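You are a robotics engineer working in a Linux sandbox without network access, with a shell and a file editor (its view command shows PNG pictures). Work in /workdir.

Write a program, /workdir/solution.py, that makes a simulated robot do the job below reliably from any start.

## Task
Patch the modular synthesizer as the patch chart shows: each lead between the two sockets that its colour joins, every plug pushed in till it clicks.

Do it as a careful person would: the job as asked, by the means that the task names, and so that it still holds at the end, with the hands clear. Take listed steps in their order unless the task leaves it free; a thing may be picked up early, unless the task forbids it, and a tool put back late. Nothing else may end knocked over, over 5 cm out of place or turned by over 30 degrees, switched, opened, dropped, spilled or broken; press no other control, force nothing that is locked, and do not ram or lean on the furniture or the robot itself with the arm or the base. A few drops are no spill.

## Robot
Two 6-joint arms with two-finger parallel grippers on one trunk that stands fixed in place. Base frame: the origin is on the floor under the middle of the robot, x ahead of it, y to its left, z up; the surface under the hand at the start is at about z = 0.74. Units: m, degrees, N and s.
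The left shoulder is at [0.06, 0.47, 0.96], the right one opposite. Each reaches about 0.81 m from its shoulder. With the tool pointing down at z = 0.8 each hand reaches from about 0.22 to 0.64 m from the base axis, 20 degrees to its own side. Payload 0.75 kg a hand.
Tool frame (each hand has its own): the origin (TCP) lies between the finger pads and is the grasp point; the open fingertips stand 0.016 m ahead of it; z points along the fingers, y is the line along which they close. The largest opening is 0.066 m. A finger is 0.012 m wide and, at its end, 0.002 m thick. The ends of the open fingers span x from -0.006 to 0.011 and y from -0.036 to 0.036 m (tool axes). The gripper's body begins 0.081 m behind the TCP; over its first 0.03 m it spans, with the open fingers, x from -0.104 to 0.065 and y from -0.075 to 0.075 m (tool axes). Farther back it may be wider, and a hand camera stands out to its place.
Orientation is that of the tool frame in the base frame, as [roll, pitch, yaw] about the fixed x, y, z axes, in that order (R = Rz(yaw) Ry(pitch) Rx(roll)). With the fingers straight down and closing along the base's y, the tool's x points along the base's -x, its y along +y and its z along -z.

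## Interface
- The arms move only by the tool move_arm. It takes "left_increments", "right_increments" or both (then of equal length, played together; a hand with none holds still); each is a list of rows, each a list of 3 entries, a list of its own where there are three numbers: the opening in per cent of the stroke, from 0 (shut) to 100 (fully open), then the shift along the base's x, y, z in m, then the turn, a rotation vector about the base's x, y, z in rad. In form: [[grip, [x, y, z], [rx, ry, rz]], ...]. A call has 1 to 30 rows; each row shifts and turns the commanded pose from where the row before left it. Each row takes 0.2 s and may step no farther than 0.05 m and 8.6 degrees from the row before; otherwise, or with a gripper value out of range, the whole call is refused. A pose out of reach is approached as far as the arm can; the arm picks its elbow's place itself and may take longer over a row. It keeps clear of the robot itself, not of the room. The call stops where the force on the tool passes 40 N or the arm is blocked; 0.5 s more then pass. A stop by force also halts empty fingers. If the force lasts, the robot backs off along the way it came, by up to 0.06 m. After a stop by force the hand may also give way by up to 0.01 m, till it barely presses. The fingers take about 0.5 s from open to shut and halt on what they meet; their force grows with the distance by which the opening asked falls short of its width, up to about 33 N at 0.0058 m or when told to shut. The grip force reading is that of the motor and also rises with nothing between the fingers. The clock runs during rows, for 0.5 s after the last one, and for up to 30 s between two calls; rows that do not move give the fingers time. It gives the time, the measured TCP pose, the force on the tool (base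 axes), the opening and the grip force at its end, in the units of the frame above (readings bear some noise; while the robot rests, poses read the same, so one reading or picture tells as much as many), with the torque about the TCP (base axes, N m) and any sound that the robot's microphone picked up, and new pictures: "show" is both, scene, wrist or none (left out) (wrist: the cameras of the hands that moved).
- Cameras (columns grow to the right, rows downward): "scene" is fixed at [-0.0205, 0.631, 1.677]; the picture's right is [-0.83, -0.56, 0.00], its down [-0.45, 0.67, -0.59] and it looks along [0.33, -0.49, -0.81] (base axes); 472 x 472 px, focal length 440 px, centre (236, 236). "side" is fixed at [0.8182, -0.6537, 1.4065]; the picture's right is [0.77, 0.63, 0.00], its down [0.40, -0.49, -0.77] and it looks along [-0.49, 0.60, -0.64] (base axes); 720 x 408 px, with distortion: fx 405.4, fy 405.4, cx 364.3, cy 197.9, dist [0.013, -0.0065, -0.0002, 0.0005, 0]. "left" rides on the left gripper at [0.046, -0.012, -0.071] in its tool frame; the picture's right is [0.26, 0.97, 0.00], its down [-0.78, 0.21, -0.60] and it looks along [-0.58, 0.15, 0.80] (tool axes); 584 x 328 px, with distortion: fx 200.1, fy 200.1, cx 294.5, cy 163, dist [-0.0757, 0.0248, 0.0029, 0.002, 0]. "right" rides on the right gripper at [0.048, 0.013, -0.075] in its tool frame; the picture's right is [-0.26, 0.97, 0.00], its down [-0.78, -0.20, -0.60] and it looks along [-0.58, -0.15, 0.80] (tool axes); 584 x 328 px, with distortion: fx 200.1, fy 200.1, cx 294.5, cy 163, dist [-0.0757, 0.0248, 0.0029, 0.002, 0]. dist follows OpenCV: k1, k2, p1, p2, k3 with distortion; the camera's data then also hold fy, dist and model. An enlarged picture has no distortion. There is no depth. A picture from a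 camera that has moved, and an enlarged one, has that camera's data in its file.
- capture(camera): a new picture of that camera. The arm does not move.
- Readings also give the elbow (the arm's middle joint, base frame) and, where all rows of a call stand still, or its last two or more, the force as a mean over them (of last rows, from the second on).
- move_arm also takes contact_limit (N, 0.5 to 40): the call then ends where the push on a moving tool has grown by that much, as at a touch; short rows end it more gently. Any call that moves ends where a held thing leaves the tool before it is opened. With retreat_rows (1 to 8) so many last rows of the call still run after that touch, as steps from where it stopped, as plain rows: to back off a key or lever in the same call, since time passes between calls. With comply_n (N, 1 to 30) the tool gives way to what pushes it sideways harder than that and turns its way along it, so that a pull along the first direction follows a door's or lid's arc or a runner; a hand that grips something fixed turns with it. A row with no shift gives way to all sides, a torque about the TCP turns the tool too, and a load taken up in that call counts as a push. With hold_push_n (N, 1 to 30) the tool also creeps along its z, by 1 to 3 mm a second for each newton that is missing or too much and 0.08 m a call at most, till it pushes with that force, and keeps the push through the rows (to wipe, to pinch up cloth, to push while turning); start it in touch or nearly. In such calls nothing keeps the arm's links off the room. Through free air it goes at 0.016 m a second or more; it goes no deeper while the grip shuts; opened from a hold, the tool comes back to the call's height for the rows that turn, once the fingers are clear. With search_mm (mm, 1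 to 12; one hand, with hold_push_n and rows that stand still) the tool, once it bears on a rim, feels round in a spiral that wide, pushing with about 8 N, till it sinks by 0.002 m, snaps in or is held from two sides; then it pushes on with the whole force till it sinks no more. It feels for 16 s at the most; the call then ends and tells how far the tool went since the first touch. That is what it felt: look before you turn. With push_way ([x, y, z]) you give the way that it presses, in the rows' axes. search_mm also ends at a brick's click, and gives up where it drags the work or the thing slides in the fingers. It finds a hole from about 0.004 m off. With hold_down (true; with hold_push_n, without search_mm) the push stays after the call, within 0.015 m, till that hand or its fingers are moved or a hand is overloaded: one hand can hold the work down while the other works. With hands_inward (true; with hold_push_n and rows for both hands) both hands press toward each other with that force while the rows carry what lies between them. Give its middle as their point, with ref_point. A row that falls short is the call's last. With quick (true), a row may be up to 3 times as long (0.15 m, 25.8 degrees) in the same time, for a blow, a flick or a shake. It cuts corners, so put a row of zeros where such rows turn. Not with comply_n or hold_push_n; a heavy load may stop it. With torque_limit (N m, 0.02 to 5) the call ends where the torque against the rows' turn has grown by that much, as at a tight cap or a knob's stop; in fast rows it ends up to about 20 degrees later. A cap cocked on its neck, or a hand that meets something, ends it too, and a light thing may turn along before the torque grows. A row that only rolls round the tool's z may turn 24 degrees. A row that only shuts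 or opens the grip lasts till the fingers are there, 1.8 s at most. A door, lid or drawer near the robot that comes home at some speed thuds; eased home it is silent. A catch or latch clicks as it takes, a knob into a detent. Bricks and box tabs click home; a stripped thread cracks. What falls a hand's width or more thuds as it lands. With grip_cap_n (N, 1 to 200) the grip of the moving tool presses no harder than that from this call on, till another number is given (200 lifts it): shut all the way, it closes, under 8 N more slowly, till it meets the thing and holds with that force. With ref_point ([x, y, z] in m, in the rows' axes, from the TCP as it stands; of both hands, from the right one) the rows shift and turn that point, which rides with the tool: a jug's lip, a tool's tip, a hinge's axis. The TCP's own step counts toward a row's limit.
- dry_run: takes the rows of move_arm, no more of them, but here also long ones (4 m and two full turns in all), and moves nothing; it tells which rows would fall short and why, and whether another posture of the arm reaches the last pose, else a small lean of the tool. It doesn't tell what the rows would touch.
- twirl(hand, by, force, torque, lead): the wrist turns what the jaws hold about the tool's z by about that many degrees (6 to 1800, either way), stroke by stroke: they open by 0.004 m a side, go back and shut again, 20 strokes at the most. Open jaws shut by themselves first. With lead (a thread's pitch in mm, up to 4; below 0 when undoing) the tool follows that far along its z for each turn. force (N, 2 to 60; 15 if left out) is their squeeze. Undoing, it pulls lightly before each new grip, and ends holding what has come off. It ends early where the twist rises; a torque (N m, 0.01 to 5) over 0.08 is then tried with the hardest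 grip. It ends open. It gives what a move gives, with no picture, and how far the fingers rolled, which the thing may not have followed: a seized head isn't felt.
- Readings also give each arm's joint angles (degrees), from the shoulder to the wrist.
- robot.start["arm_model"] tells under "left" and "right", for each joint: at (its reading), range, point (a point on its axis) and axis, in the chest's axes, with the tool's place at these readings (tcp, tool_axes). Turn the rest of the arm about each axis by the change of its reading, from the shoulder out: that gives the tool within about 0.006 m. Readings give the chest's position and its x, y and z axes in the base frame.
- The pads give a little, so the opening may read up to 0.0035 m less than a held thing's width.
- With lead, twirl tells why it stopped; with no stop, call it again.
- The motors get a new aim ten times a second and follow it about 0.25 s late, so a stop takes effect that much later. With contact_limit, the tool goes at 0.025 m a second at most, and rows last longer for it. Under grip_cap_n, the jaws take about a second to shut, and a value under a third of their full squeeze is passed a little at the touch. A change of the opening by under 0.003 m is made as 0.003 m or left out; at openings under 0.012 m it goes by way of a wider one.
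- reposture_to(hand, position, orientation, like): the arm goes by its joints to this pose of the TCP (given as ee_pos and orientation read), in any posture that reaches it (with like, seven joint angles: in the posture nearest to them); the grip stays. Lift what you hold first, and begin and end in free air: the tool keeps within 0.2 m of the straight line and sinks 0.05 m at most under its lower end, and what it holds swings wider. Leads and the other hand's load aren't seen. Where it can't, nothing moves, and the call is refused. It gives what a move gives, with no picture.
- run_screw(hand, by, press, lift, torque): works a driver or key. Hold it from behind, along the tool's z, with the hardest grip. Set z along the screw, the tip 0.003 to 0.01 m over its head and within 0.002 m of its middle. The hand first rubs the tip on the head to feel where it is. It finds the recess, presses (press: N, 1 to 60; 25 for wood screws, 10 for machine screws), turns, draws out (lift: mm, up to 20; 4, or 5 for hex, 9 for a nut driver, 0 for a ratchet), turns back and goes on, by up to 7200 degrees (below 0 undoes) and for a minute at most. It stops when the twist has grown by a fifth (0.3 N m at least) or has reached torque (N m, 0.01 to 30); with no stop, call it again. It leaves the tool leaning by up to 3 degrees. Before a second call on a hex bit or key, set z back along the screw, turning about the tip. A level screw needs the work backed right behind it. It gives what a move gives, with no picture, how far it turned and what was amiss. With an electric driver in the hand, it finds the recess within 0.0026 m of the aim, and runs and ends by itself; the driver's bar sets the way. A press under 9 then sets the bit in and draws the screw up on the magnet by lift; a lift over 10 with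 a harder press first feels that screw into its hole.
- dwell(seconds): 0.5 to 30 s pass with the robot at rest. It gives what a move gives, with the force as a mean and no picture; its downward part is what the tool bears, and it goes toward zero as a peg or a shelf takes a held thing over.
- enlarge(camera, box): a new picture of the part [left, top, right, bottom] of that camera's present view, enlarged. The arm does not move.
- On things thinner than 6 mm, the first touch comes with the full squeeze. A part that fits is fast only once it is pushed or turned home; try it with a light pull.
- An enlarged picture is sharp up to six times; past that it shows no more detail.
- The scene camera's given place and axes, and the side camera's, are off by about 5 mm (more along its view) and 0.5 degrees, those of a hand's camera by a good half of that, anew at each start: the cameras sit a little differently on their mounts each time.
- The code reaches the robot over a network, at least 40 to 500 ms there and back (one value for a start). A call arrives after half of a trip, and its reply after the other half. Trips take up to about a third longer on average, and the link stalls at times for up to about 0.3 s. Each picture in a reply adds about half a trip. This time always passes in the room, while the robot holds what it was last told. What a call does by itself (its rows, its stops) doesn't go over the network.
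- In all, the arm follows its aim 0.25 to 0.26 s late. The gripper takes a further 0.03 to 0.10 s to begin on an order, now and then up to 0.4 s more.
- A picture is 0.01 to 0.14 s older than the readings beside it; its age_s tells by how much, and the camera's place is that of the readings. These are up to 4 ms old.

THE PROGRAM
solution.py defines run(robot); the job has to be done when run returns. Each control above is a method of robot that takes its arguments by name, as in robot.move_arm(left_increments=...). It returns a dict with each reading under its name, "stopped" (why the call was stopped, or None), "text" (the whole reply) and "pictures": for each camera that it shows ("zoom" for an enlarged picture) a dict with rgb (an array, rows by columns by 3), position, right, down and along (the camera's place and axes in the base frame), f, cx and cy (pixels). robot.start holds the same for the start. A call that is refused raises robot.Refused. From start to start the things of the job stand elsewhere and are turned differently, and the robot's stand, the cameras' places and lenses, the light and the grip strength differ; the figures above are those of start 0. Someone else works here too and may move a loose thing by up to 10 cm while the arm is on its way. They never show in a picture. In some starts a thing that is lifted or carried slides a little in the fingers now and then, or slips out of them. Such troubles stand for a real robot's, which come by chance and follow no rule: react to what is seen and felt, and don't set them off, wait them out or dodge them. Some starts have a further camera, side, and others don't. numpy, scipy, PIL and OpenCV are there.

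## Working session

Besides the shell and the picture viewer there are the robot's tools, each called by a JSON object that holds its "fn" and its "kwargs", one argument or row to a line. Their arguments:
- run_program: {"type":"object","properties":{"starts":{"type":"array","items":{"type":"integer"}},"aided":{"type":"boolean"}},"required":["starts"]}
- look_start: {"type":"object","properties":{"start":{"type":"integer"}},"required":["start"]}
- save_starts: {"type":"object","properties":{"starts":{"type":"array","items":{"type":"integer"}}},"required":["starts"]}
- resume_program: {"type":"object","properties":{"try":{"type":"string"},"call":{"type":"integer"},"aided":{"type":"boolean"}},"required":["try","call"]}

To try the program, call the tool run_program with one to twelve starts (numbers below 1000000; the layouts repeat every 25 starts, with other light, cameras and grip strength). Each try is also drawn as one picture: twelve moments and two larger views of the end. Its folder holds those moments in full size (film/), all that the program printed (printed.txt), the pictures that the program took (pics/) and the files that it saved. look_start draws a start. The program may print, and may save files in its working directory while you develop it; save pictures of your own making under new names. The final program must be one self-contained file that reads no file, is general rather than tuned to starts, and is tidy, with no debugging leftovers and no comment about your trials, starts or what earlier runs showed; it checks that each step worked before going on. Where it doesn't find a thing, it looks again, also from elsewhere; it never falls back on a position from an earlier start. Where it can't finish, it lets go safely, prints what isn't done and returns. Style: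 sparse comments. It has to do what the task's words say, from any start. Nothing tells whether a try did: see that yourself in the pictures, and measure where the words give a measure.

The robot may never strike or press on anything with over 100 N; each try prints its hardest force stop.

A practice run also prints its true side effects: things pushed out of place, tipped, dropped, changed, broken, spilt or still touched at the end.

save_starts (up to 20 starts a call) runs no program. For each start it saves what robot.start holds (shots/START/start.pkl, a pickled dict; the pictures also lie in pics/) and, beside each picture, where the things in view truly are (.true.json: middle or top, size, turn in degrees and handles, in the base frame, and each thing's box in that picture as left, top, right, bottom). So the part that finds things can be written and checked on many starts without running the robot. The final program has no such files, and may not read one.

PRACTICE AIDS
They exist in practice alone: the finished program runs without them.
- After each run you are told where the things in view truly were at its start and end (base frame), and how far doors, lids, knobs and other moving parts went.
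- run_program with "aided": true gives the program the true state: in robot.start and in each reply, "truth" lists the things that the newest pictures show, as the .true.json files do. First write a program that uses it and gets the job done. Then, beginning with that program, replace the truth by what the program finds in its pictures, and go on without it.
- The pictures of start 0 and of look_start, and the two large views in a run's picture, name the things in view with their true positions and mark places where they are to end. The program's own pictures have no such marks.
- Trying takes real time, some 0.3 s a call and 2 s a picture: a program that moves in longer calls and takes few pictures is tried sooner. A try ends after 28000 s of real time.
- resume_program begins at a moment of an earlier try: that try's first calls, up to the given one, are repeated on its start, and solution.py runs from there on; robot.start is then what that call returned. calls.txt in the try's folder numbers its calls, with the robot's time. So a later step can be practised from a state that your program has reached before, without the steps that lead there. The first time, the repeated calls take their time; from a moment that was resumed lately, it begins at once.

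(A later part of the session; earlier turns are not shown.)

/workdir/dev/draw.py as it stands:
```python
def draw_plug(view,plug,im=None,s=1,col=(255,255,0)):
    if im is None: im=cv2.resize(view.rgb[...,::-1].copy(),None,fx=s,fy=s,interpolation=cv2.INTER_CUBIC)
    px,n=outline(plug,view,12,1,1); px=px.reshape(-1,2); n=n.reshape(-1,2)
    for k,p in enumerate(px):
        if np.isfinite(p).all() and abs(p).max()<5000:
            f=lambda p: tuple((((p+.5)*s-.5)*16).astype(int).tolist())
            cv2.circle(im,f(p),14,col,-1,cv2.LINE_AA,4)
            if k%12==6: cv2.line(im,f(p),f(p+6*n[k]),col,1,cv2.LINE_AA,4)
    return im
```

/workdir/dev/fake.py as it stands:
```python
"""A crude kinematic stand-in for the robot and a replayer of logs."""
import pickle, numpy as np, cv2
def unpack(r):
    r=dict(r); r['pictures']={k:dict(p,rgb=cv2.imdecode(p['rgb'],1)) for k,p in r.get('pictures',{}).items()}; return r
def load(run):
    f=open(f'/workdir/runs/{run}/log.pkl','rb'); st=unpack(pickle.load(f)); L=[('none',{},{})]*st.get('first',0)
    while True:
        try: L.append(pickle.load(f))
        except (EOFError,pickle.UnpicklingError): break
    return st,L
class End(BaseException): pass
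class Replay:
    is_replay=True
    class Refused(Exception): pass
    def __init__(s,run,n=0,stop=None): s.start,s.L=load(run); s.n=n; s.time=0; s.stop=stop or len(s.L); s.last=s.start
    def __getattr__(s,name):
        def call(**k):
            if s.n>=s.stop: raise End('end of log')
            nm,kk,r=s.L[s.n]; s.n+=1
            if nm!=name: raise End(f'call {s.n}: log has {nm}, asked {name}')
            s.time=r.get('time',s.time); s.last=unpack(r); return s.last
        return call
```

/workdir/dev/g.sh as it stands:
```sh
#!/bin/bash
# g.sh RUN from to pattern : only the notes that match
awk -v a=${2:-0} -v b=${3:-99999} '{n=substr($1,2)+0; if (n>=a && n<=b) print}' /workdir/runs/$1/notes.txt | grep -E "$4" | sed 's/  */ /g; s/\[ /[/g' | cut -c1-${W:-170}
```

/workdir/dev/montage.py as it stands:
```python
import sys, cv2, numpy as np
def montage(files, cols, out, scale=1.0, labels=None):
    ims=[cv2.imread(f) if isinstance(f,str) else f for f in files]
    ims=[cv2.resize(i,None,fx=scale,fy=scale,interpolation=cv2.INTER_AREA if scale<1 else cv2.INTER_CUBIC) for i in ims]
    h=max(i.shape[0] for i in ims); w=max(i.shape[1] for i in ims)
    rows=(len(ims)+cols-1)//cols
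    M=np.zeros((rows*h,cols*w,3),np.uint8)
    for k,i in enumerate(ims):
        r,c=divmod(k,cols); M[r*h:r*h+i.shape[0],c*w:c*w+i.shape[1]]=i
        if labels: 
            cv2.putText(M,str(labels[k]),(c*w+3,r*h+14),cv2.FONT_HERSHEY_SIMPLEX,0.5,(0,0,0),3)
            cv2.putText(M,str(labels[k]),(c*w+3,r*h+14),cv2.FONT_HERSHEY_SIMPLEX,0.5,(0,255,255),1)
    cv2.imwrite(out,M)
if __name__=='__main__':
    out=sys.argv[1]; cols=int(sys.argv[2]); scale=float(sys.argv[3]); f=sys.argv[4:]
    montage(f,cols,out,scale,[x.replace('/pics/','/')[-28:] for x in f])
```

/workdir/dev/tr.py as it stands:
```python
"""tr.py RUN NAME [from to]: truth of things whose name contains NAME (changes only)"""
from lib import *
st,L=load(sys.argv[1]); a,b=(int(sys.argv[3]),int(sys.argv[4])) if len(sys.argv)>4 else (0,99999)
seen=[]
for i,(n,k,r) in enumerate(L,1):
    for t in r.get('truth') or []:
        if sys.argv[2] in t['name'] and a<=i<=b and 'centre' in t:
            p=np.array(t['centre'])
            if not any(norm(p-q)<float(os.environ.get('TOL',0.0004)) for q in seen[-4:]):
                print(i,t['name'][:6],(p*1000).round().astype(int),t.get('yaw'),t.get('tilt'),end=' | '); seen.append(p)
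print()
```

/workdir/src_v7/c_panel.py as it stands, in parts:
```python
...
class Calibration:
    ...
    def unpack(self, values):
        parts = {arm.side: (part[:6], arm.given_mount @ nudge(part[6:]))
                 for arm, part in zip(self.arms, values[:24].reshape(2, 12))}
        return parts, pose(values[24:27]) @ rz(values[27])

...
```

```bash
cd /workdir/dev; W=170 ./g.sh 028_start140 0 999 'stands|TROUB|on plug|sweep|cable'; echo; for r in 125 126 127 133 135 136 138 139 140 142 144 145; do echo $r $(grep -c 'sweep' ../runs/028_start$r/notes.txt) $(grep -c 'stalled' ../runs/028_start$r/notes.txt) $(grep -c 'on plug' ../runs/028_start$r/notes.txt); done
```

```text
[314 675s] stands (3, 0) [0.88 0.27 -5.6 ] 1.57 False
[317 680s] on plug 5.50
[548 1166s] stands (2, 0) [-0.45 0.3 -0.91] 1.48 False
[549 1166s] stands (1, 2) [-0.44 0.26 -0.63] 1.63 False
[550 1166s] stands (1, 0) [-0.13 0.3 -1.32] 1.60 False
[551 1166s] stands (0, 0) [-0.35 0.34 -1.83] 1.61 False
[552 1166s] stands (0, 1) [-0.13 0.58 -1.85] 1.59 False
[553 1166s] stands (2, 2) [-0.81 0.12 -1.39] 1.42 False
[557 1178s] stands (3, 0) [-0.44 -1.41 -4.35] 1.75 False
[558 1178s] stands (4, 0) [-0.1 -1.7 -1.7] 1.35 False
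[559 1178s] stands (3, 1) [-0.62 -1.43 -1.17] 1.61 False
[560 1178s] stands (4, 1) [-0.07 -1.19 -1.47] 1.52 False
[562 1182s] stands (3, 0) [0.25 0.16 -3.09] 1.19 False

125 0 1 0
126 0 42 0
127 0 0 0
133 0 0 0
135 0 1 0
136 0 0 0
138 0 7 0
139 0 2 0
140 0 4 1
142 0 0 0
144 0 8 0
145 0 0 0
```

```bash
cd /workdir/dev; W=260 ./g.sh 028_start140 296 330 'heard'; python3 tr.py 028_start140 "yellow synthesizer plug" 296 345 | tail -30; cat pics.py; cat pv.py
```

```text
[323 698s] # None ['heard: snap']
296 yellow [514 -19 846] -7.0 3 | 296 yellow [508 178 997] -92.0 90 | 297 yellow [512 -19 839] -8.0 2 | 299 yellow [513 -17 838] -7.0 1 | 300 yellow [511 -19 827] -8.0 1 | 301 yellow [511 -19 819] -8.0 1 | 301 yellow [508 178 997] -92.0 90 | 302 yellow [511 -19 811] -9.0 1 | 305 yellow [511 -19 810] -10.0 1 | 307 yellow [508 178 996] -92.0 90 | 318 yellow [512 -19 811] -11.0 1 | 323 yellow [511 -19 809] -13.0 1 | 324 yellow [511 -19 812] -13.0 1 | 329 yellow [ 360  119 1006] -43.0 69 | 331 yellow [ 359  120 1006] -42.0 69 | 340 yellow [ 391  -74 1002] 36.0 69 | 342 yellow [ 391  -75 1002] 36.0 69 | 343 yellow [511 -19 812] -13.0 1 | 343 yellow [ 391  -75 1003] 36.0 69 | 
"""python3 dev/pics.py run first last [cols scale] : montage of the pictures of those calls"""
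import sys; sys.path.insert(0,'/workdir/dev')
from fake import *; from montage import montage
st,L=load(sys.argv[1]); sel=[]
for part in sys.argv[2].split(','):
    a,_,b=part.partition('-'); sel+=range(int(a),int(b or a)+1)
ims=[];lab=[]
for i in sel:
    if i>len(L): break
    n,k,r=L[i-1]
    for c,p in unpack(r)['pictures'].items():
        im=p['rgb'][...,::-1].copy()
        if im.shape[0]>330: im=cv2.resize(im,None,fx=328/im.shape[0],fy=328/im.shape[0],interpolation=cv2.INTER_AREA)
        ims.append(im[:,:584]); lab.append(f"{i} {k.get('camera',c)}")
montage(ims,int(sys.argv[3]) if len(sys.argv)>3 else 3,'/workdir/view/m1.png',float(sys.argv[4]) if len(sys.argv)>4 else 0.8,lab)
"""pv.py RUN:call:key ... pictures near a socket with the axis marked at 0,15,30,45,60 mm"""
from lib import *
ims=[];lab=[]
for a in sys.argv[1:]:
    run,rng,key=a.split(':'); lo,hi=map(int,rng.split('-')); key=(int(key[0]),int(key[1])); J=state(run,hi)
    for i,s,v,z in views(run,J):
        if lo<=i<=hi and s in('left','right'):
            p=apply(J.panel,SOCKETS[key]+np.outer([0,.015,.03,.045,.06],Z)); u=v.project(p)
            if np.isnan(u).any() or not v.shows(p[0],-30): continue
            r=v.f[0]*0.075/norm(p[2]-place(v.pose)); c=u[1]; k=210/r
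            M=np.array([[k,0,210-k*c[0]],[0,k,170-k*c[1]]]); im=cv2.warpAffine(v.rgb[...,::-1].copy(),M,(420,340),flags=cv2.INTER_CUBIC)
            for q in u: cv2.circle(im,tuple((M@np.r_[q,1]).round().astype(int).tolist()),3,(255,0,255),-1)
            ims.append(im); lab.append(f'{run[-3:]} {i}')
montage(ims,4,'/workdir/view/m1.png',1.0,lab); print(lab)
```

```bash
cd /workdir/dev; export OMP_NUM_THREADS=1; python3 pv.py 028_start140:278-316:30 028_start140:555-563:30
```

```text
['140 279', '140 280', '140 283', '140 285', '140 291', '140 293', '140 296', '140 312', '140 314', '140 556', '140 557', '140 558', '140 559', '140 560', '140 561', '140 562']
```

View /workdir/view/m1.png

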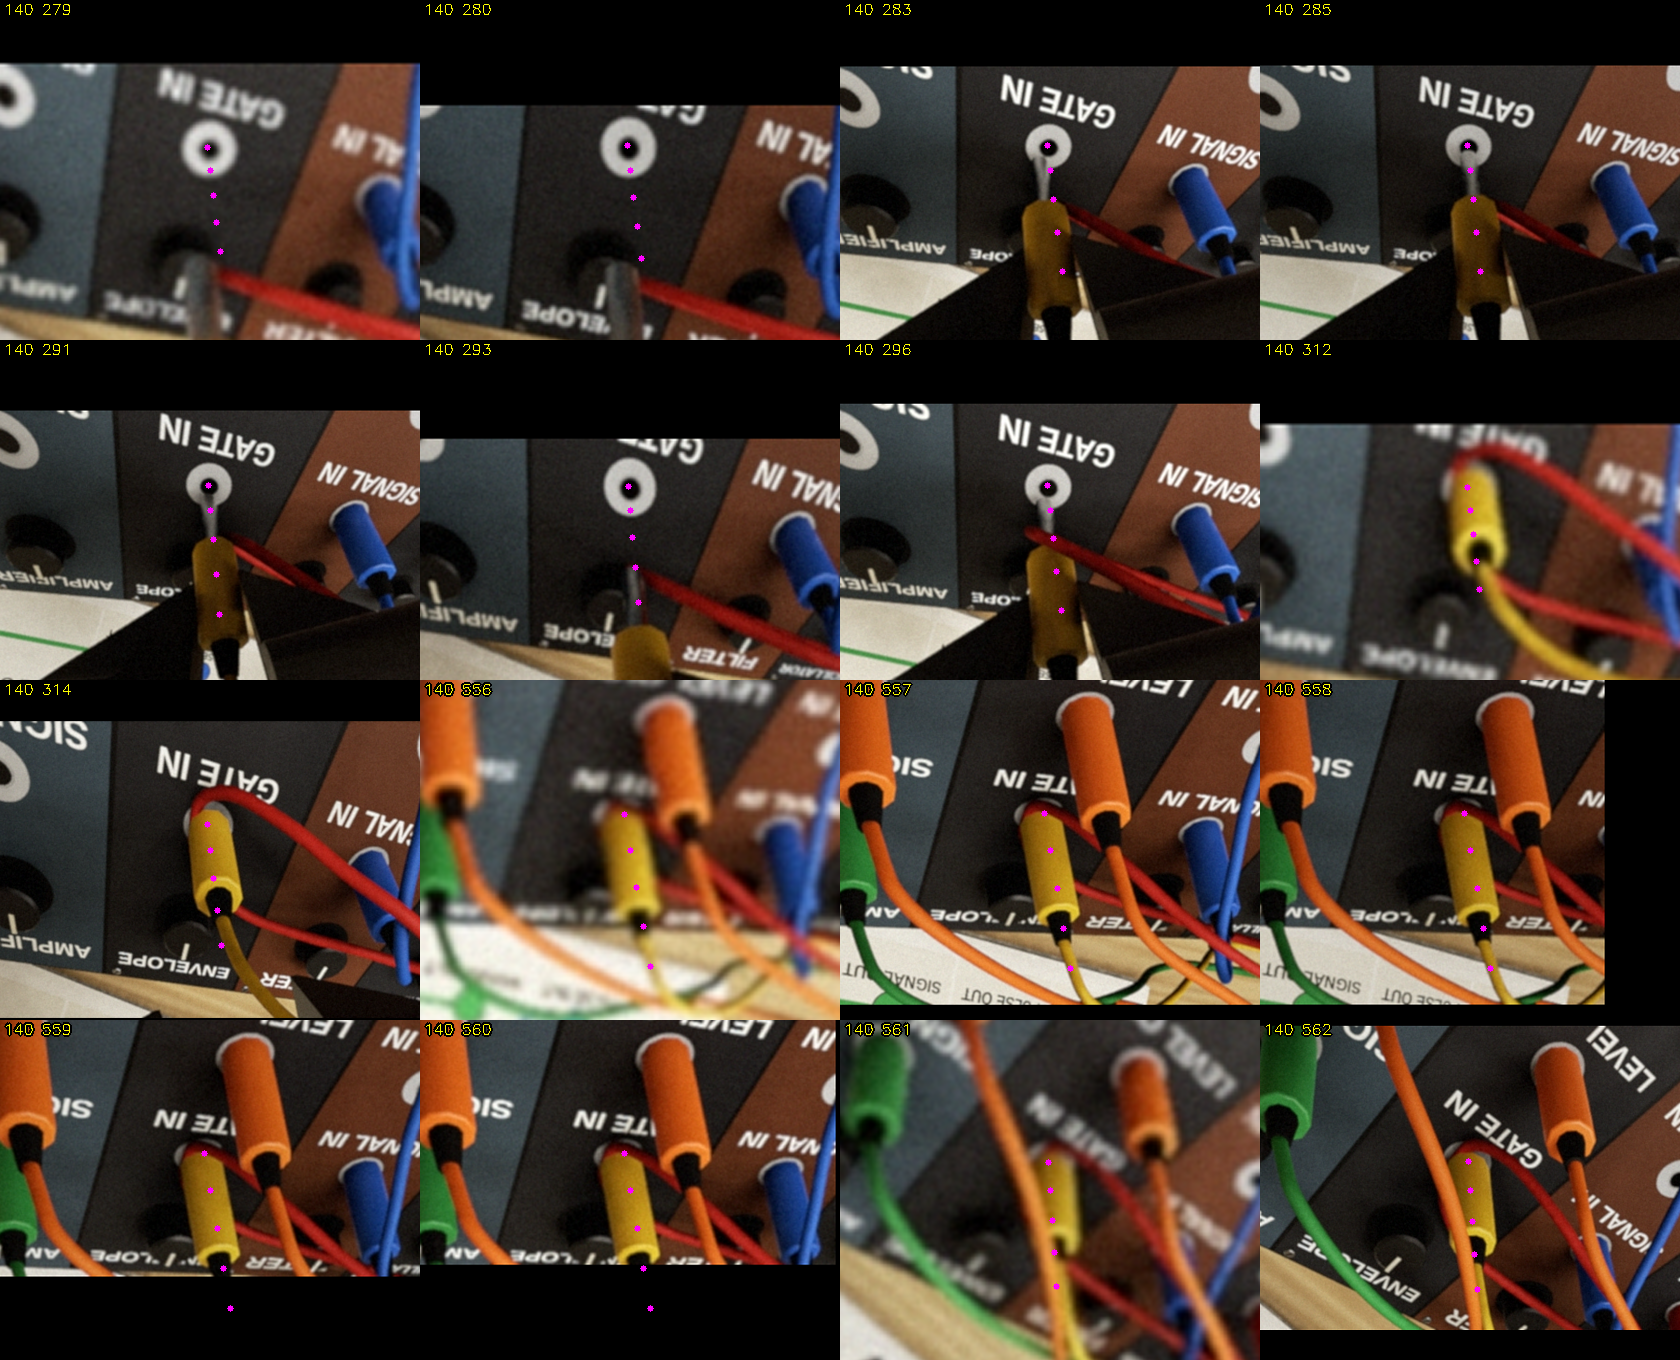

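```bash
cd /workdir/dev; W=150 ./g.sh 028_start126 0 9999 'TROUB|insert plan (left|right) \(4, 1\)|checkpoint' | grep -v checkpoint | awk 'NR<=40' | grep TROUB; W=150 ./g.sh 028_start126 0 9999 'ring \[|down|press|stalled|in hand|TROUB' | awk '{n=substr($1,2)+0; if (n>=385 && n<=470) print}'
```

```text
[412 1042s] TROUBLE the right arm fell short: stopped in row 11 (right hand): the force on the tool passed its limit at 40 N (the readings are from af
[415 1046s] TROUBLE the right arm fell short: stopped in row 9 (right hand): the force on the tool passed its limit at 40 N (the readings are from aft
[418 1050s] TROUBLE the right arm fell short: stopped in row 9 (right hand): the force on the tool passed its limit at 40 N (the readings are from aft
[536 1308s] TROUBLE the pin did not find its socket
[616 1483s] TROUBLE the pin did not find its socket
[696 1660s] TROUBLE the pin did not find its socket
[714 1714s] TROUBLE the right arm fell short: stopped in row 5 (right hand): the force on the tool passed its limit at 47 N (the readings are from aft
[833 1970s] TROUBLE the pin did not find its socket
[912 2146s] TROUBLE the pin did not find its socket
[1057 2448s] TROUBLE the pin did not find its socket
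[390 978s] in hand right [6.27 0.03 8.53] 25.36 along -1.58 score 1.81 13.60
[396 996s] in hand right [6.07 -0. 8.53] 25.77 along -1.51 score 1.67 13.60
[399 1008s] in hand right [6.29 0.01 8.93] 27.34 along -2.02 score 1.51 13.60
[399 1008s] ring [-1.07 -0.73 0. ] 0.8666667 tip [1.48 -2.45 13.26]
[402 1014s] down [-1.06 -0.42 29.14] [-0.3 -0.3 2.1]
[403 1017s] press 2.50 [-1.42 0.16 24.55] [0.8 0.5 2.2] 7
[404 1020s] press 2.50 [-1.68 0.04 20.06] [-0.7 0. 2.3] 7
[405 1024s] press 7 [-1.24 -0.39 17.04] [-0.8 -0.3 7.1] 7
[406 1027s] press 12 [-1.18 -0.45 11.03] [1.7 0.6 11.5] 7
[407 1030s] press 17 [-0.65 -0.19 6.06] [4.6 2.1 15.8] 7
[408 1033s] press 20 [-0.68 -0.2 -0.76] [6.6 3.4 17.4] 8
[412 1042s] TROUBLE the right arm fell short: stopped in row 11 (right hand): the force on the tool passed its limit at 40 N (the readings are from af
[415 1046s] TROUBLE the right arm fell short: stopped in row 9 (right hand): the force on the tool passed its limit at 40 N (the readings are from aft
[418 1050s] TROUBLE the right arm fell short: stopped in row 9 (right hand): the force on the tool passed its limit at 40 N (the readings are from aft
[431 1073s] in hand left [39.2 0.18 7.52] -84.79 along 35.40 score 1.68 4.80
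[435 1083s] in hand left [39.43 0.02 8.78] -86.64 along 35.62 score 1.63 4.80
[438 1092s] in hand left [39.33 0.09 8.14] -86.54 along 35.55 score 1.74 4.80
[447 1110s] in hand right [6.16 0.02 8.64] 26.19 along -1.66 score 2.00 13.40
[456 1128s] in hand left [39.35 0.15 7.4 ] -89.06 along 35.65 score 1.56 4.80
[458 1134s] in hand left [39.5 -0.03 7.5 ] -89.22 along 35.80 score 1.62 4.80
[464 1150s] in hand right [6.02 0.07 8.92] 26.35 along -1.85 score 1.61 13.60
[467 1162s] in hand right [6.09 -0.02 9.17] 27.88 along -2.15 score 1.48 13.60
[467 1162s] ring [0.73 -0.25 0. ] 0.085313655 tip [1.24 -4.56 11.42]
[470 1167s] down [-0.21 0.35 30.73] [1. 0.4 2.2]
```

```bash
cd /workdir/dev; W=200 ./g.sh 028_start126 408 424 '.' ; W=130 ./g.sh 028_start126 460 537 'ring|down|press|stalled|TROUB|insert plan|cable' | head -60; python3 - <<'E'
from lib import *
st,L=load('028_start126')
for i in (400,408,412,415,418,421,464,470,536,1000):
    for j in range(i,i+12):
        t=L[j-1][2].get('truth') or []
        k=[(x['name'][8:14],np.round(np.array(x['centre'])*1000).astype(int).tolist()) for x in t if 'knob' in x['name'] and 'centre' in x]
        if k: print(j,k[:3]); break
E
```

```text
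[408 1033s] # None ['heard: snap']
[408 1033s] press 20 [-0.68 -0.2 -0.76] [6.6 3.4 17.4] 8
[409 1035s] rebound -0.31 20
[411 1039s] miss right [-1.09 -0.67 0.08] [0.11 -0.13 0.31 -0.21 -0.19 0.51] [6.5 3.9 -2.9]
[412 1042s] # stopped in row 11 (right hand): the force on the tool passed its limit at 40 N (the readings are from after the stop); the commanded pose is now the measured one ['stops so far: 1, the h
[412 1042s] TROUBLE the right arm fell short: stopped in row 11 (right hand): the force on the tool passed its limit at 40 N (the readings are from after the stop); the commanded pose is now the measu
[415 1046s] # stopped in row 9 (right hand): the force on the tool passed its limit at 40 N (the readings are from after the stop); the commanded pose is now the measured one ['stops so far: 2, the ha
[415 1046s] TROUBLE the right arm fell short: stopped in row 9 (right hand): the force on the tool passed its limit at 40 N (the readings are from after the stop); the commanded pose is now the measur
[418 1050s] # stopped in row 9 (right hand): the force on the tool passed its limit at 40 N (the readings are from after the stop); the commanded pose is now the measured one ['stops so far: 3, the ha
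[418 1050s] TROUBLE the right arm fell short: stopped in row 9 (right hand): the force on the tool passed its limit at 40 N (the readings are from after the stop); the commanded pose is now the measur
[420 1052s] checkpoint
[421 1053s] resync right [0. -0.07 0.15 -0. -0.08 0. ]
[422 1056s] # None ['stops so far: 3, the hardest at 40 N']
[422 1056s] miss right [-1.29 0.7 -0.47] [-0.06 -0.15 0.25 -0.06 0. 0.19] [5.9 1.1 0.1]
[423 1057s] resync left [0. 0. 0. 0. 0. 0.]
[424 1060s] # None ['stops so far: 3, the hardest at 40 N']
[424 1060s] miss left [1.57 -0.82 -0.32] [0.05 0.29 -0.46 0.1 0.05 0.25] [-9.3 5.3 -2.2]
[424 1060s] spot orange [523.79 192.18 746.44] [0.99 0.12 -0.03] 1.09
[424 1060s] spot orange [529.13 148.18 746.53] [0.99 0.12 -0.01] 1.10
[424 1060s] find orange [0.54 0.14 0.75] [array([523.79, 192.18, 746.44]), array([529.13, 148.18, 746.53])] 0
[424 1060s] feet [107.66 62.56]
[424 1060s] pick plan left [0.1 -85.33] [10.62 33.15] 0.02 0.21 17 [-29.34 68.55 44.16 2.02 64.94 -36.79]
[424 1060s] pick plan left [-9.87 -90.09] [11.85 33.02] 0.02 0.50 16 [-29.22 72.54 36.28 -8.96 65.9 -32.88]
[424 1060s] pick plan right [39.08 -40.31] [25.5 -15.3] 0.03 42.29 17 [61.76 98.48 -8.95 -43.07 33.81 100.24]
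[424 1060s] pick plan right [16.52 -34.98] [30.06 -17.19] 0.03 42.07 16 [63.9 97.65 -7.1 -51.64 49.44 88.94]
[424 1060s] insert plan left (3, 1) [53.79 52.86] 9.99 [-57.21 78.12 26.29 24.14 25.4 -29.79]
[424 1060s] insert plan right (3, 1) [-27.16 24.48] 0.00 [37.56 44.89 79. -0.89 31.64 1.78]
[424 1060s] insert plan left (4, 1) [65.9 49.61] 43.01 [-56.57 90.24 -18.91 -0.06 40.15 0.08]
[424 1060s] insert plan right (4, 1) [-20.25 23.38] 0.01 [31.2 40.99 85.86 -1.33 29.78 2.68]
[424 1060s] pick plan left [-0.07 -87.4 ] [10.51 34.45] 0.02 0.21 0 [-28.76 70.34 40.55 0.5 68.33 -35.58]
[460 1144s] rings 3 0
[467 1162s] ring [0.73 -0.25 0. ] 0.085313655 tip [1.24 -4.56 11.42]
[470 1167s] down [-0.21 0.35 30.73] [1. 0.4 2.2]
[471 1171s] press 2.50 [-0.04 0.17 29.56] [-0.6 -1.6 6.9] 8
[472 1174s] press 2.50 [0.17 0.34 29.55] [-1.7 -1.3 8. ] 8
[474 1176s] ring [-1.26 -0.86 0. ] 0.09309798 tip [1.25 1.49 -0.42]
[474 1176s] stalled [-0.28 -0.15 0.42]
[476 1179s] ring [-0.52 -0.83 0. ] 0.09447483 tip [-0.41 0.98 46.77]
[478 1186s] ring [0.25 -0.43 0. ] 0.10009889 tip [2. -3.78 13.31]
[481 1192s] down [-0.19 0.79 29.46] [0.4 -0.3 6. ]
[482 1195s] press 2.50 [0.21 0.79 29.37] [1.9 1.6 9.1] 8
[484 1197s] ring [-1.18 -1.51 0. ] 0.08939464 tip [1.42 3.13 -0.81]
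[484 1197s] stalled [-0.53 -0.27 0.81]
[486 1200s] ring [-0.01 -1.39 0. ] 0.13095318 tip [-1.05 2.21 48.29]
[488 1208s] ring [0.26 -0.34 0. ] 0.09298808 tip [2.02 -3.73 13.13]
[491 1213s] down [0.21 0.51 30.18] [-2.8 -1.6 6.8]
[492 1217s] press 2.50 [0.84 1.55 30.03] [1.7 1.7 8. ] 8
[494 1218s] ring [-0.87 -1. 0. ] 0.079404786 tip [1.73 1.83 -0.68]
[494 1218s] stalled [-0.45 -0.23 0.68]
[496 1221s] ring [-0.42 -1.05 0. ] 0.11531773 tip [-0.74 0.94 47.42]
[498 1229s] ring [1.56 0.2 0. ] 0.09757872 tip [-1.24 -3.36 12.42]
[501 1235s] down [0.35 0.39 30.15] [-0.4 -0.6 4.7]
[502 1238s] press 2.50 [0.57 0.37 30.15] [-2.3 -1.6 7.8] 8
[504 1240s] ring [-0.24 -0.13 0. ] 0.06603378 tip [1.32 0.58 -0.44]
[504 1240s] stalled [-0.32 -0.16 0.44]
[506 1243s] ring [-1.22 -0.24 0. ] 0.0 tip [1.54 0.54 45.58]
[508 1250s] ring [-1.15 -0.33 0. ] 0.0 tip [1.88 -3.35 13.03]
[511 1256s] down [0.2 0.1 29.32] [-0.1 -0.6 4.8]
[512 1260s] press 2.50 [0.84 0.43 29.47] [-0.8 -1.3 9.1] 8
[514 1261s] ring [1.21 -0.07 0. ] 0.06334886 tip [2.07 0.75 -0.51]
[514 1261s] stalled [-0.39 -0.19 0.51]
[516 1264s] ring [0.72 -1.23 0. ] 0.0 tip [2.02 1.7 45.9 ]
[518 1272s] ring [-0.52 -0.36 0. ] 0.11603263 tip [2.34 -2.67 14.38]
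[521 1278s] down [0.59 0.04 29.93] [-0.3 -1.1 5.3]
[522 1281s] press 2.50 [1.08 0.59 29.76] [0.1 0.4 8.2] 8
[524 1283s] ring [0.89 0.18 0. ] 0.07927279 tip [0.53 0.27 -0.65]
[524 1283s] stalled [-0.47 -0.22 0.65]
[526 1286s] ring [-1.75 -0.08 0. ] 0.0 tip [0.05 -1.38 45.93]
[528 1294s] ring [-1.4 0.13 0. ] 0.0 tip [4.11 -3.75 13.1 ]
[531 1300s] down [0.06 0.55 29.87] [-2.3 -1.1 5.4]
[532 1303s] press 2.50 [0.48 0.9 29.88] [-2.7 -2.8 8.6] 8
[534 1305s] ring [4.04 1.31 0. ] 0.10927798 tip [-1.97 0.31 -0.72]
[534 1305s] stalled [-0.54 -0.25 0.72]
[536 1308s] ring [-0.36 -0.8 0. ] 0.1615147 tip [1.31 1.42 45.19]
[536 1308s] TROUBLE the pin did not find its socket
400 [('amplif', [584, -194, 807])]
408 [('amplif', [584, -194, 807])]
412 [('amplif', [584, -194, 807])]
415 [('amplif', [577, -199, 807])]
418 [('amplif', [562, -213, 807])]
421 [('amplif', [562, -213, 807])]
464 [('envelo', [555, -147, 807])]
470 [('envelo', [555, -147, 807])]
536 [('envelo', [555, -147, 807])]
1000 [('envelo', [555, -147, 807])]
```

```bash
cd /workdir/dev; export OMP_NUM_THREADS=1; python3 pv.py 028_start126:460-500:31
```

```text
['126 460', '126 461', '126 462', '126 464', '126 467', '126 474', '126 476', '126 478', '126 484', '126 486', '126 488', '126 494', '126 496', '126 498']
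```

View /workdir/view/m1.png

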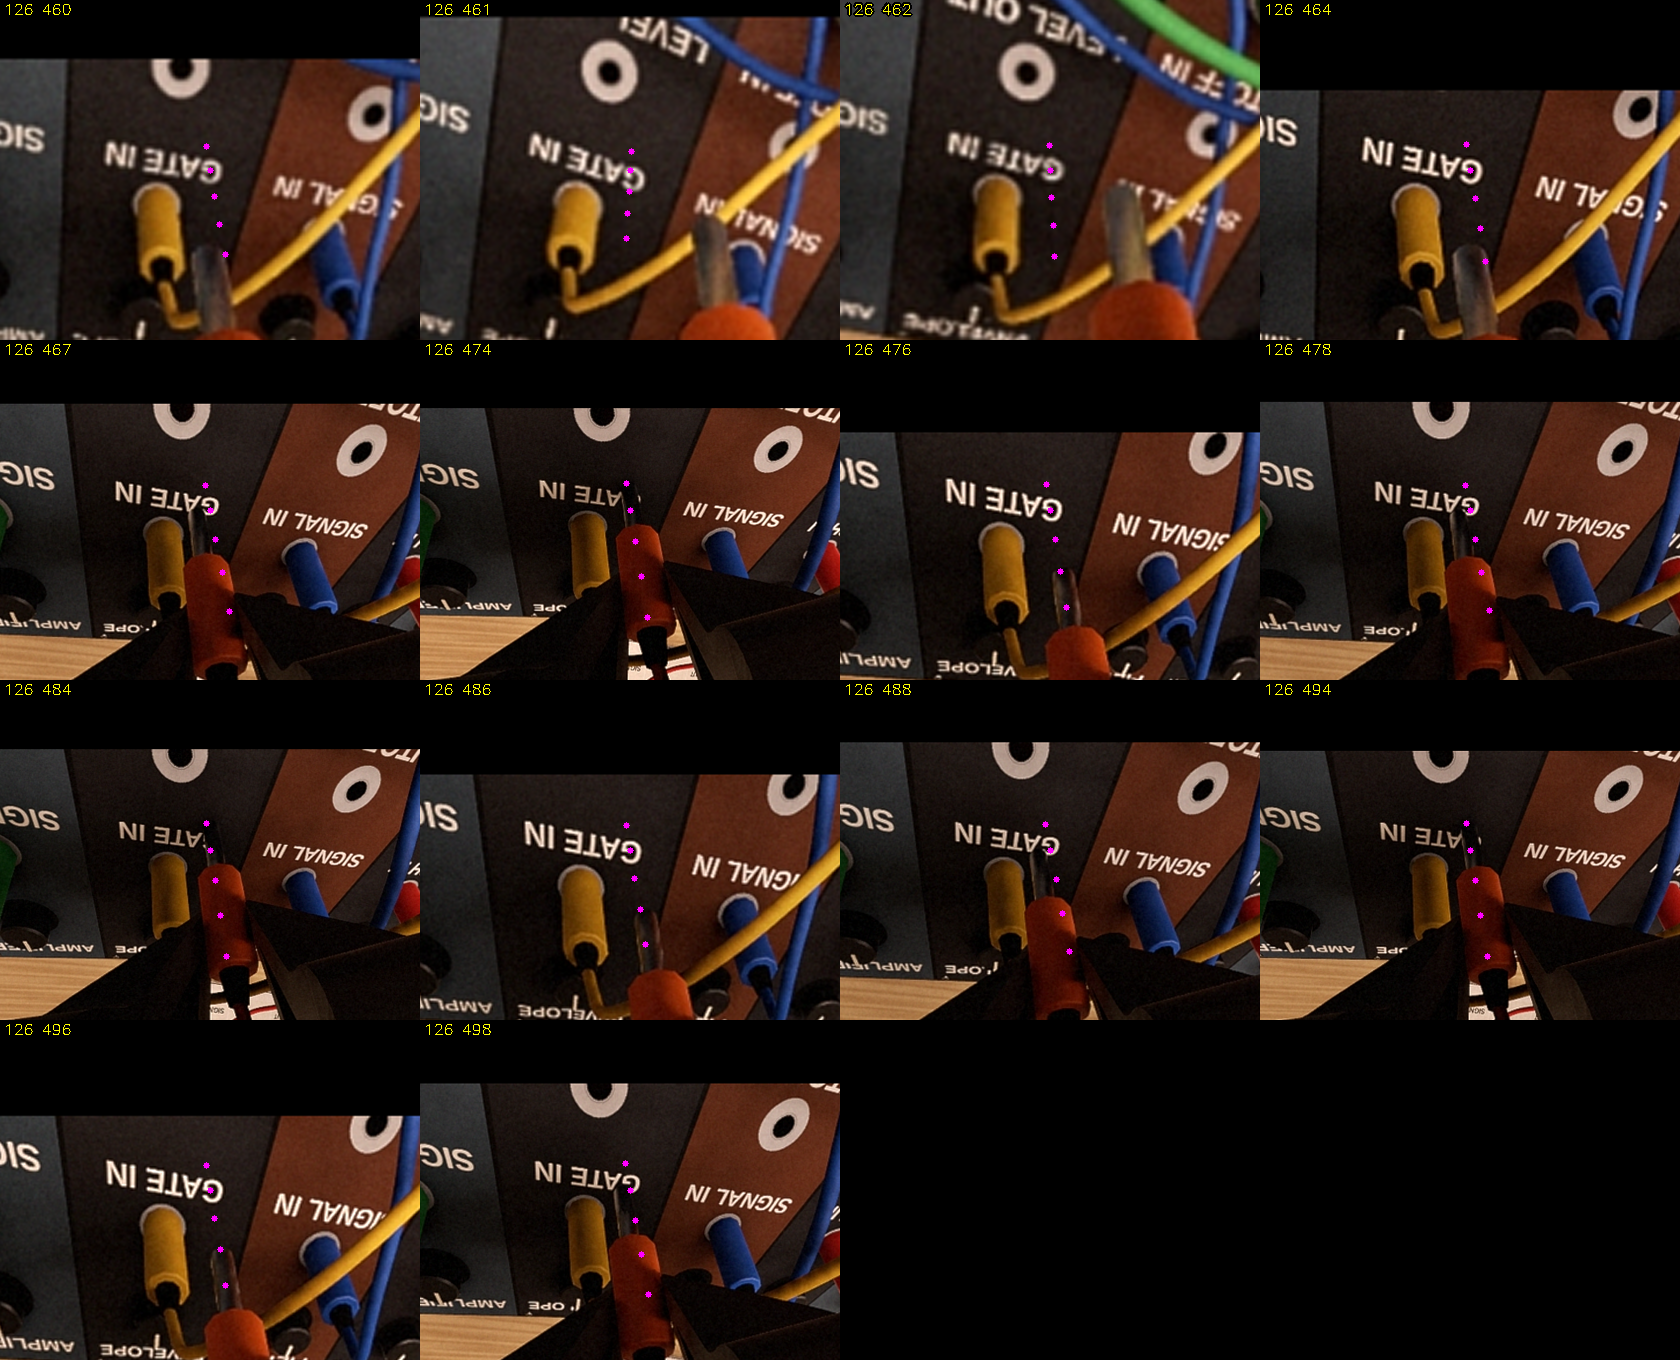

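```bash
cd /workdir/dev; export OMP_NUM_THREADS=1; ls ../runs/028_start126/ | grep snap | sed -n 1,200p | awk -F_ '$2>=370 && $2<=430'; cat sn.py; python3 sn.py 028_start126 370 430 3 0.9; python3 - <<'E'
from lib import *
st,L=load('028_start126')
for i in range(408,423):
    n,k,r=L[i-1]
    if 'right_ee_pos' in r: print(i,n,np.round(np.array(r['right_ee_pos'])*1000),r['right_orientation'],r['right_force'],r['right_torque'],r['right_opening'],r['stopped'] and r['stopped'][:30])
E
```

```text
snap_379_side.jpg
snap_386_side.jpg
snap_413_side.jpg
snap_416_side.jpg
snap_419_side.jpg
"""sn.py RUN from to [cols scale]: montage of the outside snaps"""
import sys,glob,cv2; sys.path.insert(0,'/workdir/dev'); from montage import montage
fs=[f for f in sorted(glob.glob(f'/workdir/runs/{sys.argv[1]}/snap_*.jpg')) if int(sys.argv[2])<=int(f.split('snap_')[1][:3])<=int(sys.argv[3])]
montage([cv2.imread(f) for f in fs],int(sys.argv[4]) if len(sys.argv)>4 else 3,'/workdir/view/m2.png',float(sys.argv[5]) if len(sys.argv)>5 else 0.7,[f.split('snap_')[1][:3] for f in fs]); print(len(fs))
5
408 move_arm [ 546. -204.  827.] [179.0, 24.8, -153.0] [6.6, 3.4, 17.4] [-0.09, 0.06, -0.02] 0.0136 None
409 move_arm [ 546. -204.  827.] [179.1, 24.7, -153.0] [2.7, 1.4, -1.8] [0.01, -0.12, 0.02] 0.0136 None
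410 move_arm [ 546. -204.  827.] [179.0, 24.7, -153.1] [-1.4, -0.9, 0.0] [0.01, -0.06, -0.02] 0.0257 None
411 move_arm [ 526. -215.  872.] [179.0, 24.7, -152.8] [6.5, 3.9, -2.9] [0.06, -0.06, -0.04] 0.0257 None
412 move_arm [ 490. -233.  921.] [179.5, 16.8, -152.2] [2.8, 2.2, -4.2] [-0.57, -0.09, -0.26] 0.0257 stopped in row 11 (right hand)
414 dwell [ 490. -233.  921.] [179.5, 16.7, -152.2] [-0.6, 1.7, -5.6] [-0.44, -0.22, -0.25] 0.0257 None
415 move_arm [ 472. -238.  921.] [179.7, 10.3, -152.4] [2.6, 4.3, -4.9] [-0.75, -0.21, -0.33] 0.0257 stopped in row 9 (right hand):
417 dwell [ 472. -238.  920.] [179.7, 10.2, -152.4] [1.7, 1.9, -5.5] [-0.67, -0.19, -0.28] 0.0257 None
418 move_arm [ 457. -244.  926.] [-179.6, 4.5, -153.0] [2.3, 2.8, -5.1] [-0.73, -0.16, -0.22] 0.0257 stopped in row 9 (right hand):
420 dwell [ 457. -243.  925.] [-179.7, 4.5, -153.0] [1.7, 3.0, -5.2] [-0.62, -0.12, -0.23] 0.0257 None
421 reposture_to [ 456. -244.  925.] [-179.7, 4.5, -153.0] [3.0, 2.0, -3.7] [-0.58, -0.1, -0.13] 0.0257 None
422 move_arm [ 353. -431.  962.] [179.3, -2.3, 178.9] [5.9, 1.1, 0.1] [-0.04, -0.03, 0.04] 0.0257 None
```

View /workdir/view/m2.png

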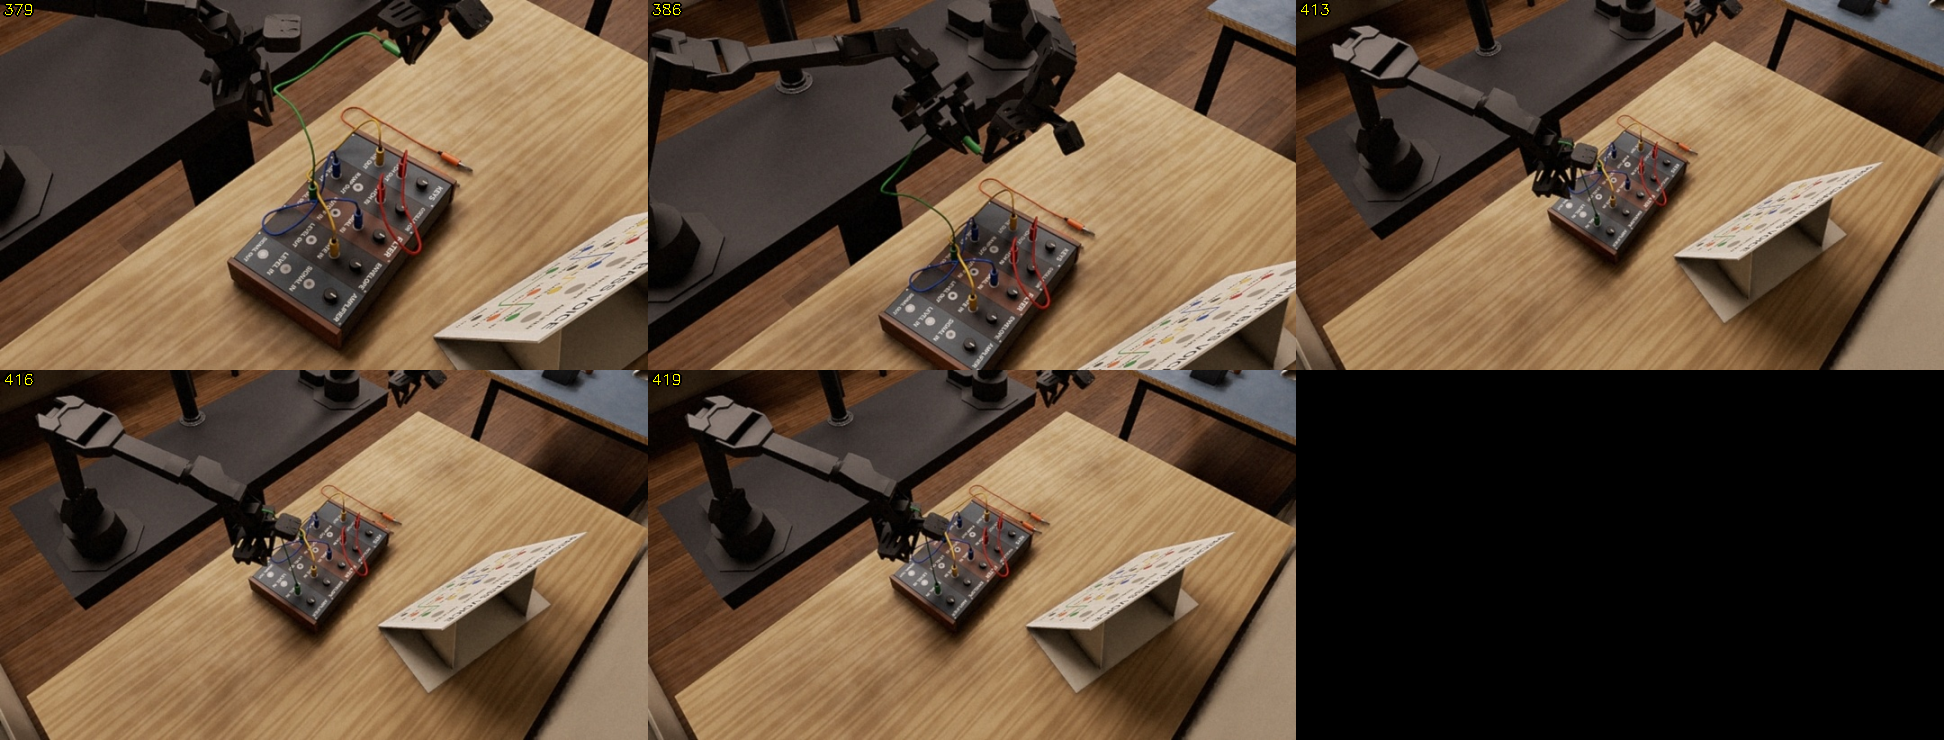

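```bash
cd /workdir/dev; export OMP_NUM_THREADS=1; python3 - <<'E'
from lib import *
ims=[]
for n in (413,416,419):
    im=cv2.imread(f'/workdir/runs/028_start126/snap_{n}_side.jpg'); h,w=im.shape[:2]
    c=im[int(.28*h):int(.72*h),int(.28*w):int(.62*w)]
    c=cv2.resize(c,None,fx=2.6,fy=2.6,interpolation=cv2.INTER_CUBIC); ims.append(((c/255.)**0.55*255).astype(np.uint8))
st,L=load('028_start126')
for i in (386,390,395,396,399):
    for c,p in unpack(L[i-1][2])['pictures'].items():
        if i!=386: ims.append(((p['rgb'][...,::-1]/255.)**0.7*255).astype(np.uint8)[:,:584])
montage(ims,3,'/workdir/view/m1.png',1.0)
E
W=220 ./g.sh 028_start126 378 400 'handover plan|insert plan|miss'
```

```text
[378 958s] miss right [1.8 1.1 -0.93] [-0.13 0.38 -0.5 -0.02 0.13 -0.1 ] [0.9 -0.4 -3.2]
[379 958s] insert plan left (4, 0) [62.93 52.54] 49.61 [-53.67 90.92 -24.38 0.03 36.54 -0.04]
[379 958s] insert plan right (4, 0) [-19.31 24.98] 0.00 [29.32 47.15 74.93 -0.56 32.95 1.13]
[379 958s] handover plan [-0.11 1.5 -8.44] [5.88 19.52 -28.48 180.65] 0.19 [-39.73 52.57 34.43 -32.71 84.43 -49.93] [68.97 42. 56.41 -44.47 64.78 -102.81]
[380 961s] miss left [-0.72 1.72 -2.18] [-0.13 0.24 -0.11 -0.43 -0.27 0.06] [-9.3 7.7 -2. ]
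[382 968s] miss right [0.46 1.69 -1.84] [0.08 0.53 -0.42 -0.39 0.06 0.19] [-1.5 -8.4 -1.6]
[384 970s] miss right [-1.83 -0.06 -0.57] [-0.15 0.17 -0.43 0.01 0.15 -0.28] [-3.3 -8.4 -2.1]
[385 972s] miss right [-0.91 0.71 -0.94] [-0.02 0.37 -0.54 -0.19 0.25 -0.02] [-3.2 -5.9 -1.6]
[389 978s] miss left [-1.45 3.04 2.06] [-0.2 0.07 -0.84 0.17 0.14 -0.26] [-7.9 4.7 -3.7]
[390 978s] insert plan right (4, 0) [-19.34 25.01] 0.00 [29.3 46.94 75.17 -0.49 32.53 1.05]
[390 978s] insert plan right (4, 0) [-19.44 25.02] 0.00 [29.28 46.94 75.17 -0.4 32.53 0.85]
[391 983s] miss left [0.18 -0.84 -0.27] [0.1 0.16 -0.12 0.1 0.16 0.35] [4.8 -2.2 0.4]
[392 990s] miss right [1.27 1.87 1.6 ] [-0.27 -0.24 0.11 0.23 -0.31 -0.12] [2.9 2.6 1.2]
[393 992s] miss right [0.96 -0.04 -1.64] [0.05 0.33 -0.26 -0.1 -0.06 -0.16] [-6.2 -5.6 -3.1]
[394 994s] miss right [1.64 -0.53 1.03] [0.04 0.05 -0.36 0.07 0.19 -0.04] [6.5 4.8 0.2]
[395 996s] miss right [1.12 0.56 0.41] [-0.11 0.04 -0.18 0.15 -0. 0.08] [-5.8 -4. -2. ]
[398 1008s] miss right [-0.61 -3.2 0.63] [0.34 -0.24 0.4 -0.09 -0.32 0.34] [7.9 3.9 -2.3]
[400 1011s] miss right [0.09 -0.45 -0.86] [-0.01 0.02 0.24 0.25 -0.6 0.11] [7.5 3.9 -3. ]
```

View /workdir/view/m1.png

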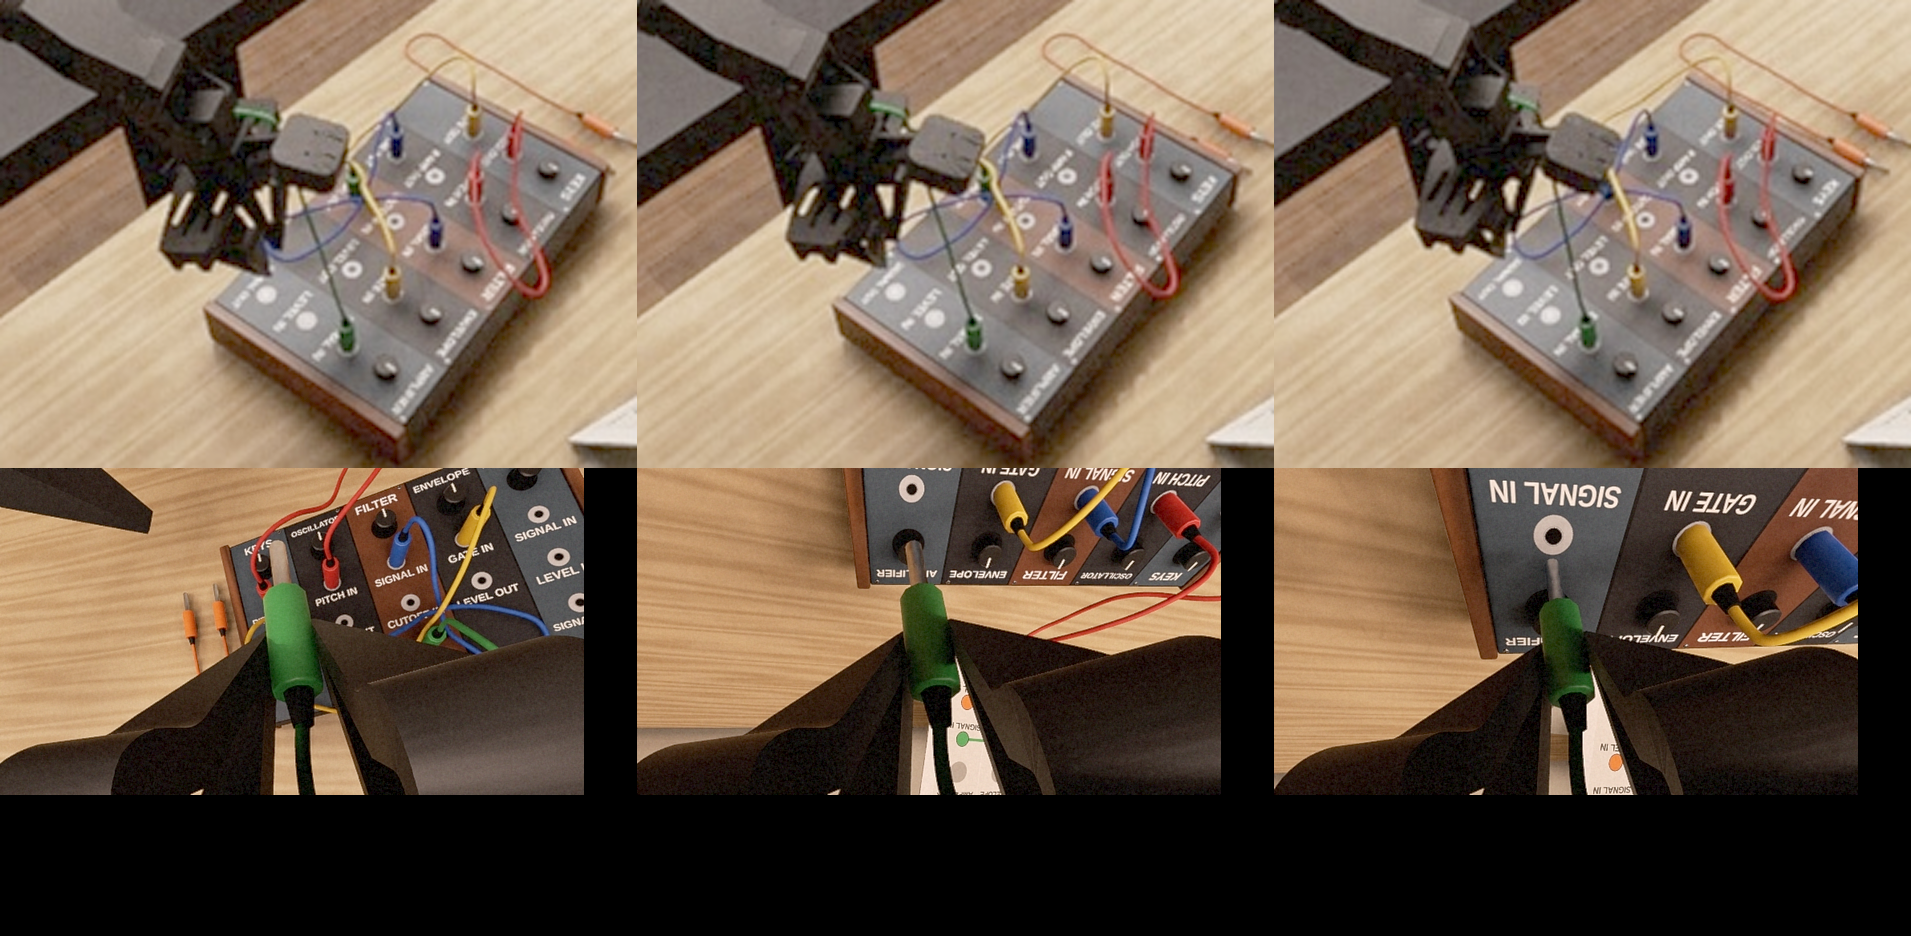

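```bash
cd /workdir/dev; for r in 138 144; do echo == $r; W=110 ./g.sh 028_start$r 0 9999 'stalled|TROUB|stands.*True'; done; echo == 145; W=160 ./g.sh 028_start145 0 9999 'TROUB'
```

```text
== 138
[381 821s] stalled [2.69 3.04 -4.51]
[394 845s] stalled [3.87 4.13 -6.11]
[407 870s] stalled [2.84 2.87 -4.12]
[419 892s] stalled [4.89 4.89 -6.17]
[431 914s] stalled [2.95 2.83 -3.45]
[457 970s] stands (2, 2) [0.26 0.26 1.84] 0.28 True
[457 970s] TROUBLE the plug does not stand in its socket
[557 1182s] stalled [3.04 2.75 -5.07]
[599 1269s] stalled [1.13 0.91 -1.8 ]
== 144
[105 250s] stalled [0. -0. -0.]
[203 452s] stalled [0.14 -0.07 -0.19]
[272 592s] stalled [-0.66 -0.4 1.11]
[471 991s] stalled [0.29 0.19 -0.45]
[483 1012s] stalled [0.11 0.07 -0.18]
[495 1033s] stalled [0.57 0.39 -0.91]
[507 1054s] stalled [0.18 0.13 -0.28]
[551 1142s] stalled [-0.2 -0.03 0.3 ]
== 145
[307 756s] TROUBLE the plug cannot be passed on as the left hand holds it
[319 784s] TROUBLE the left arm fell short: stopped in row 1 (left hand): the force on the tool passed its limit at 40 N (the readings are from after the stop);
```

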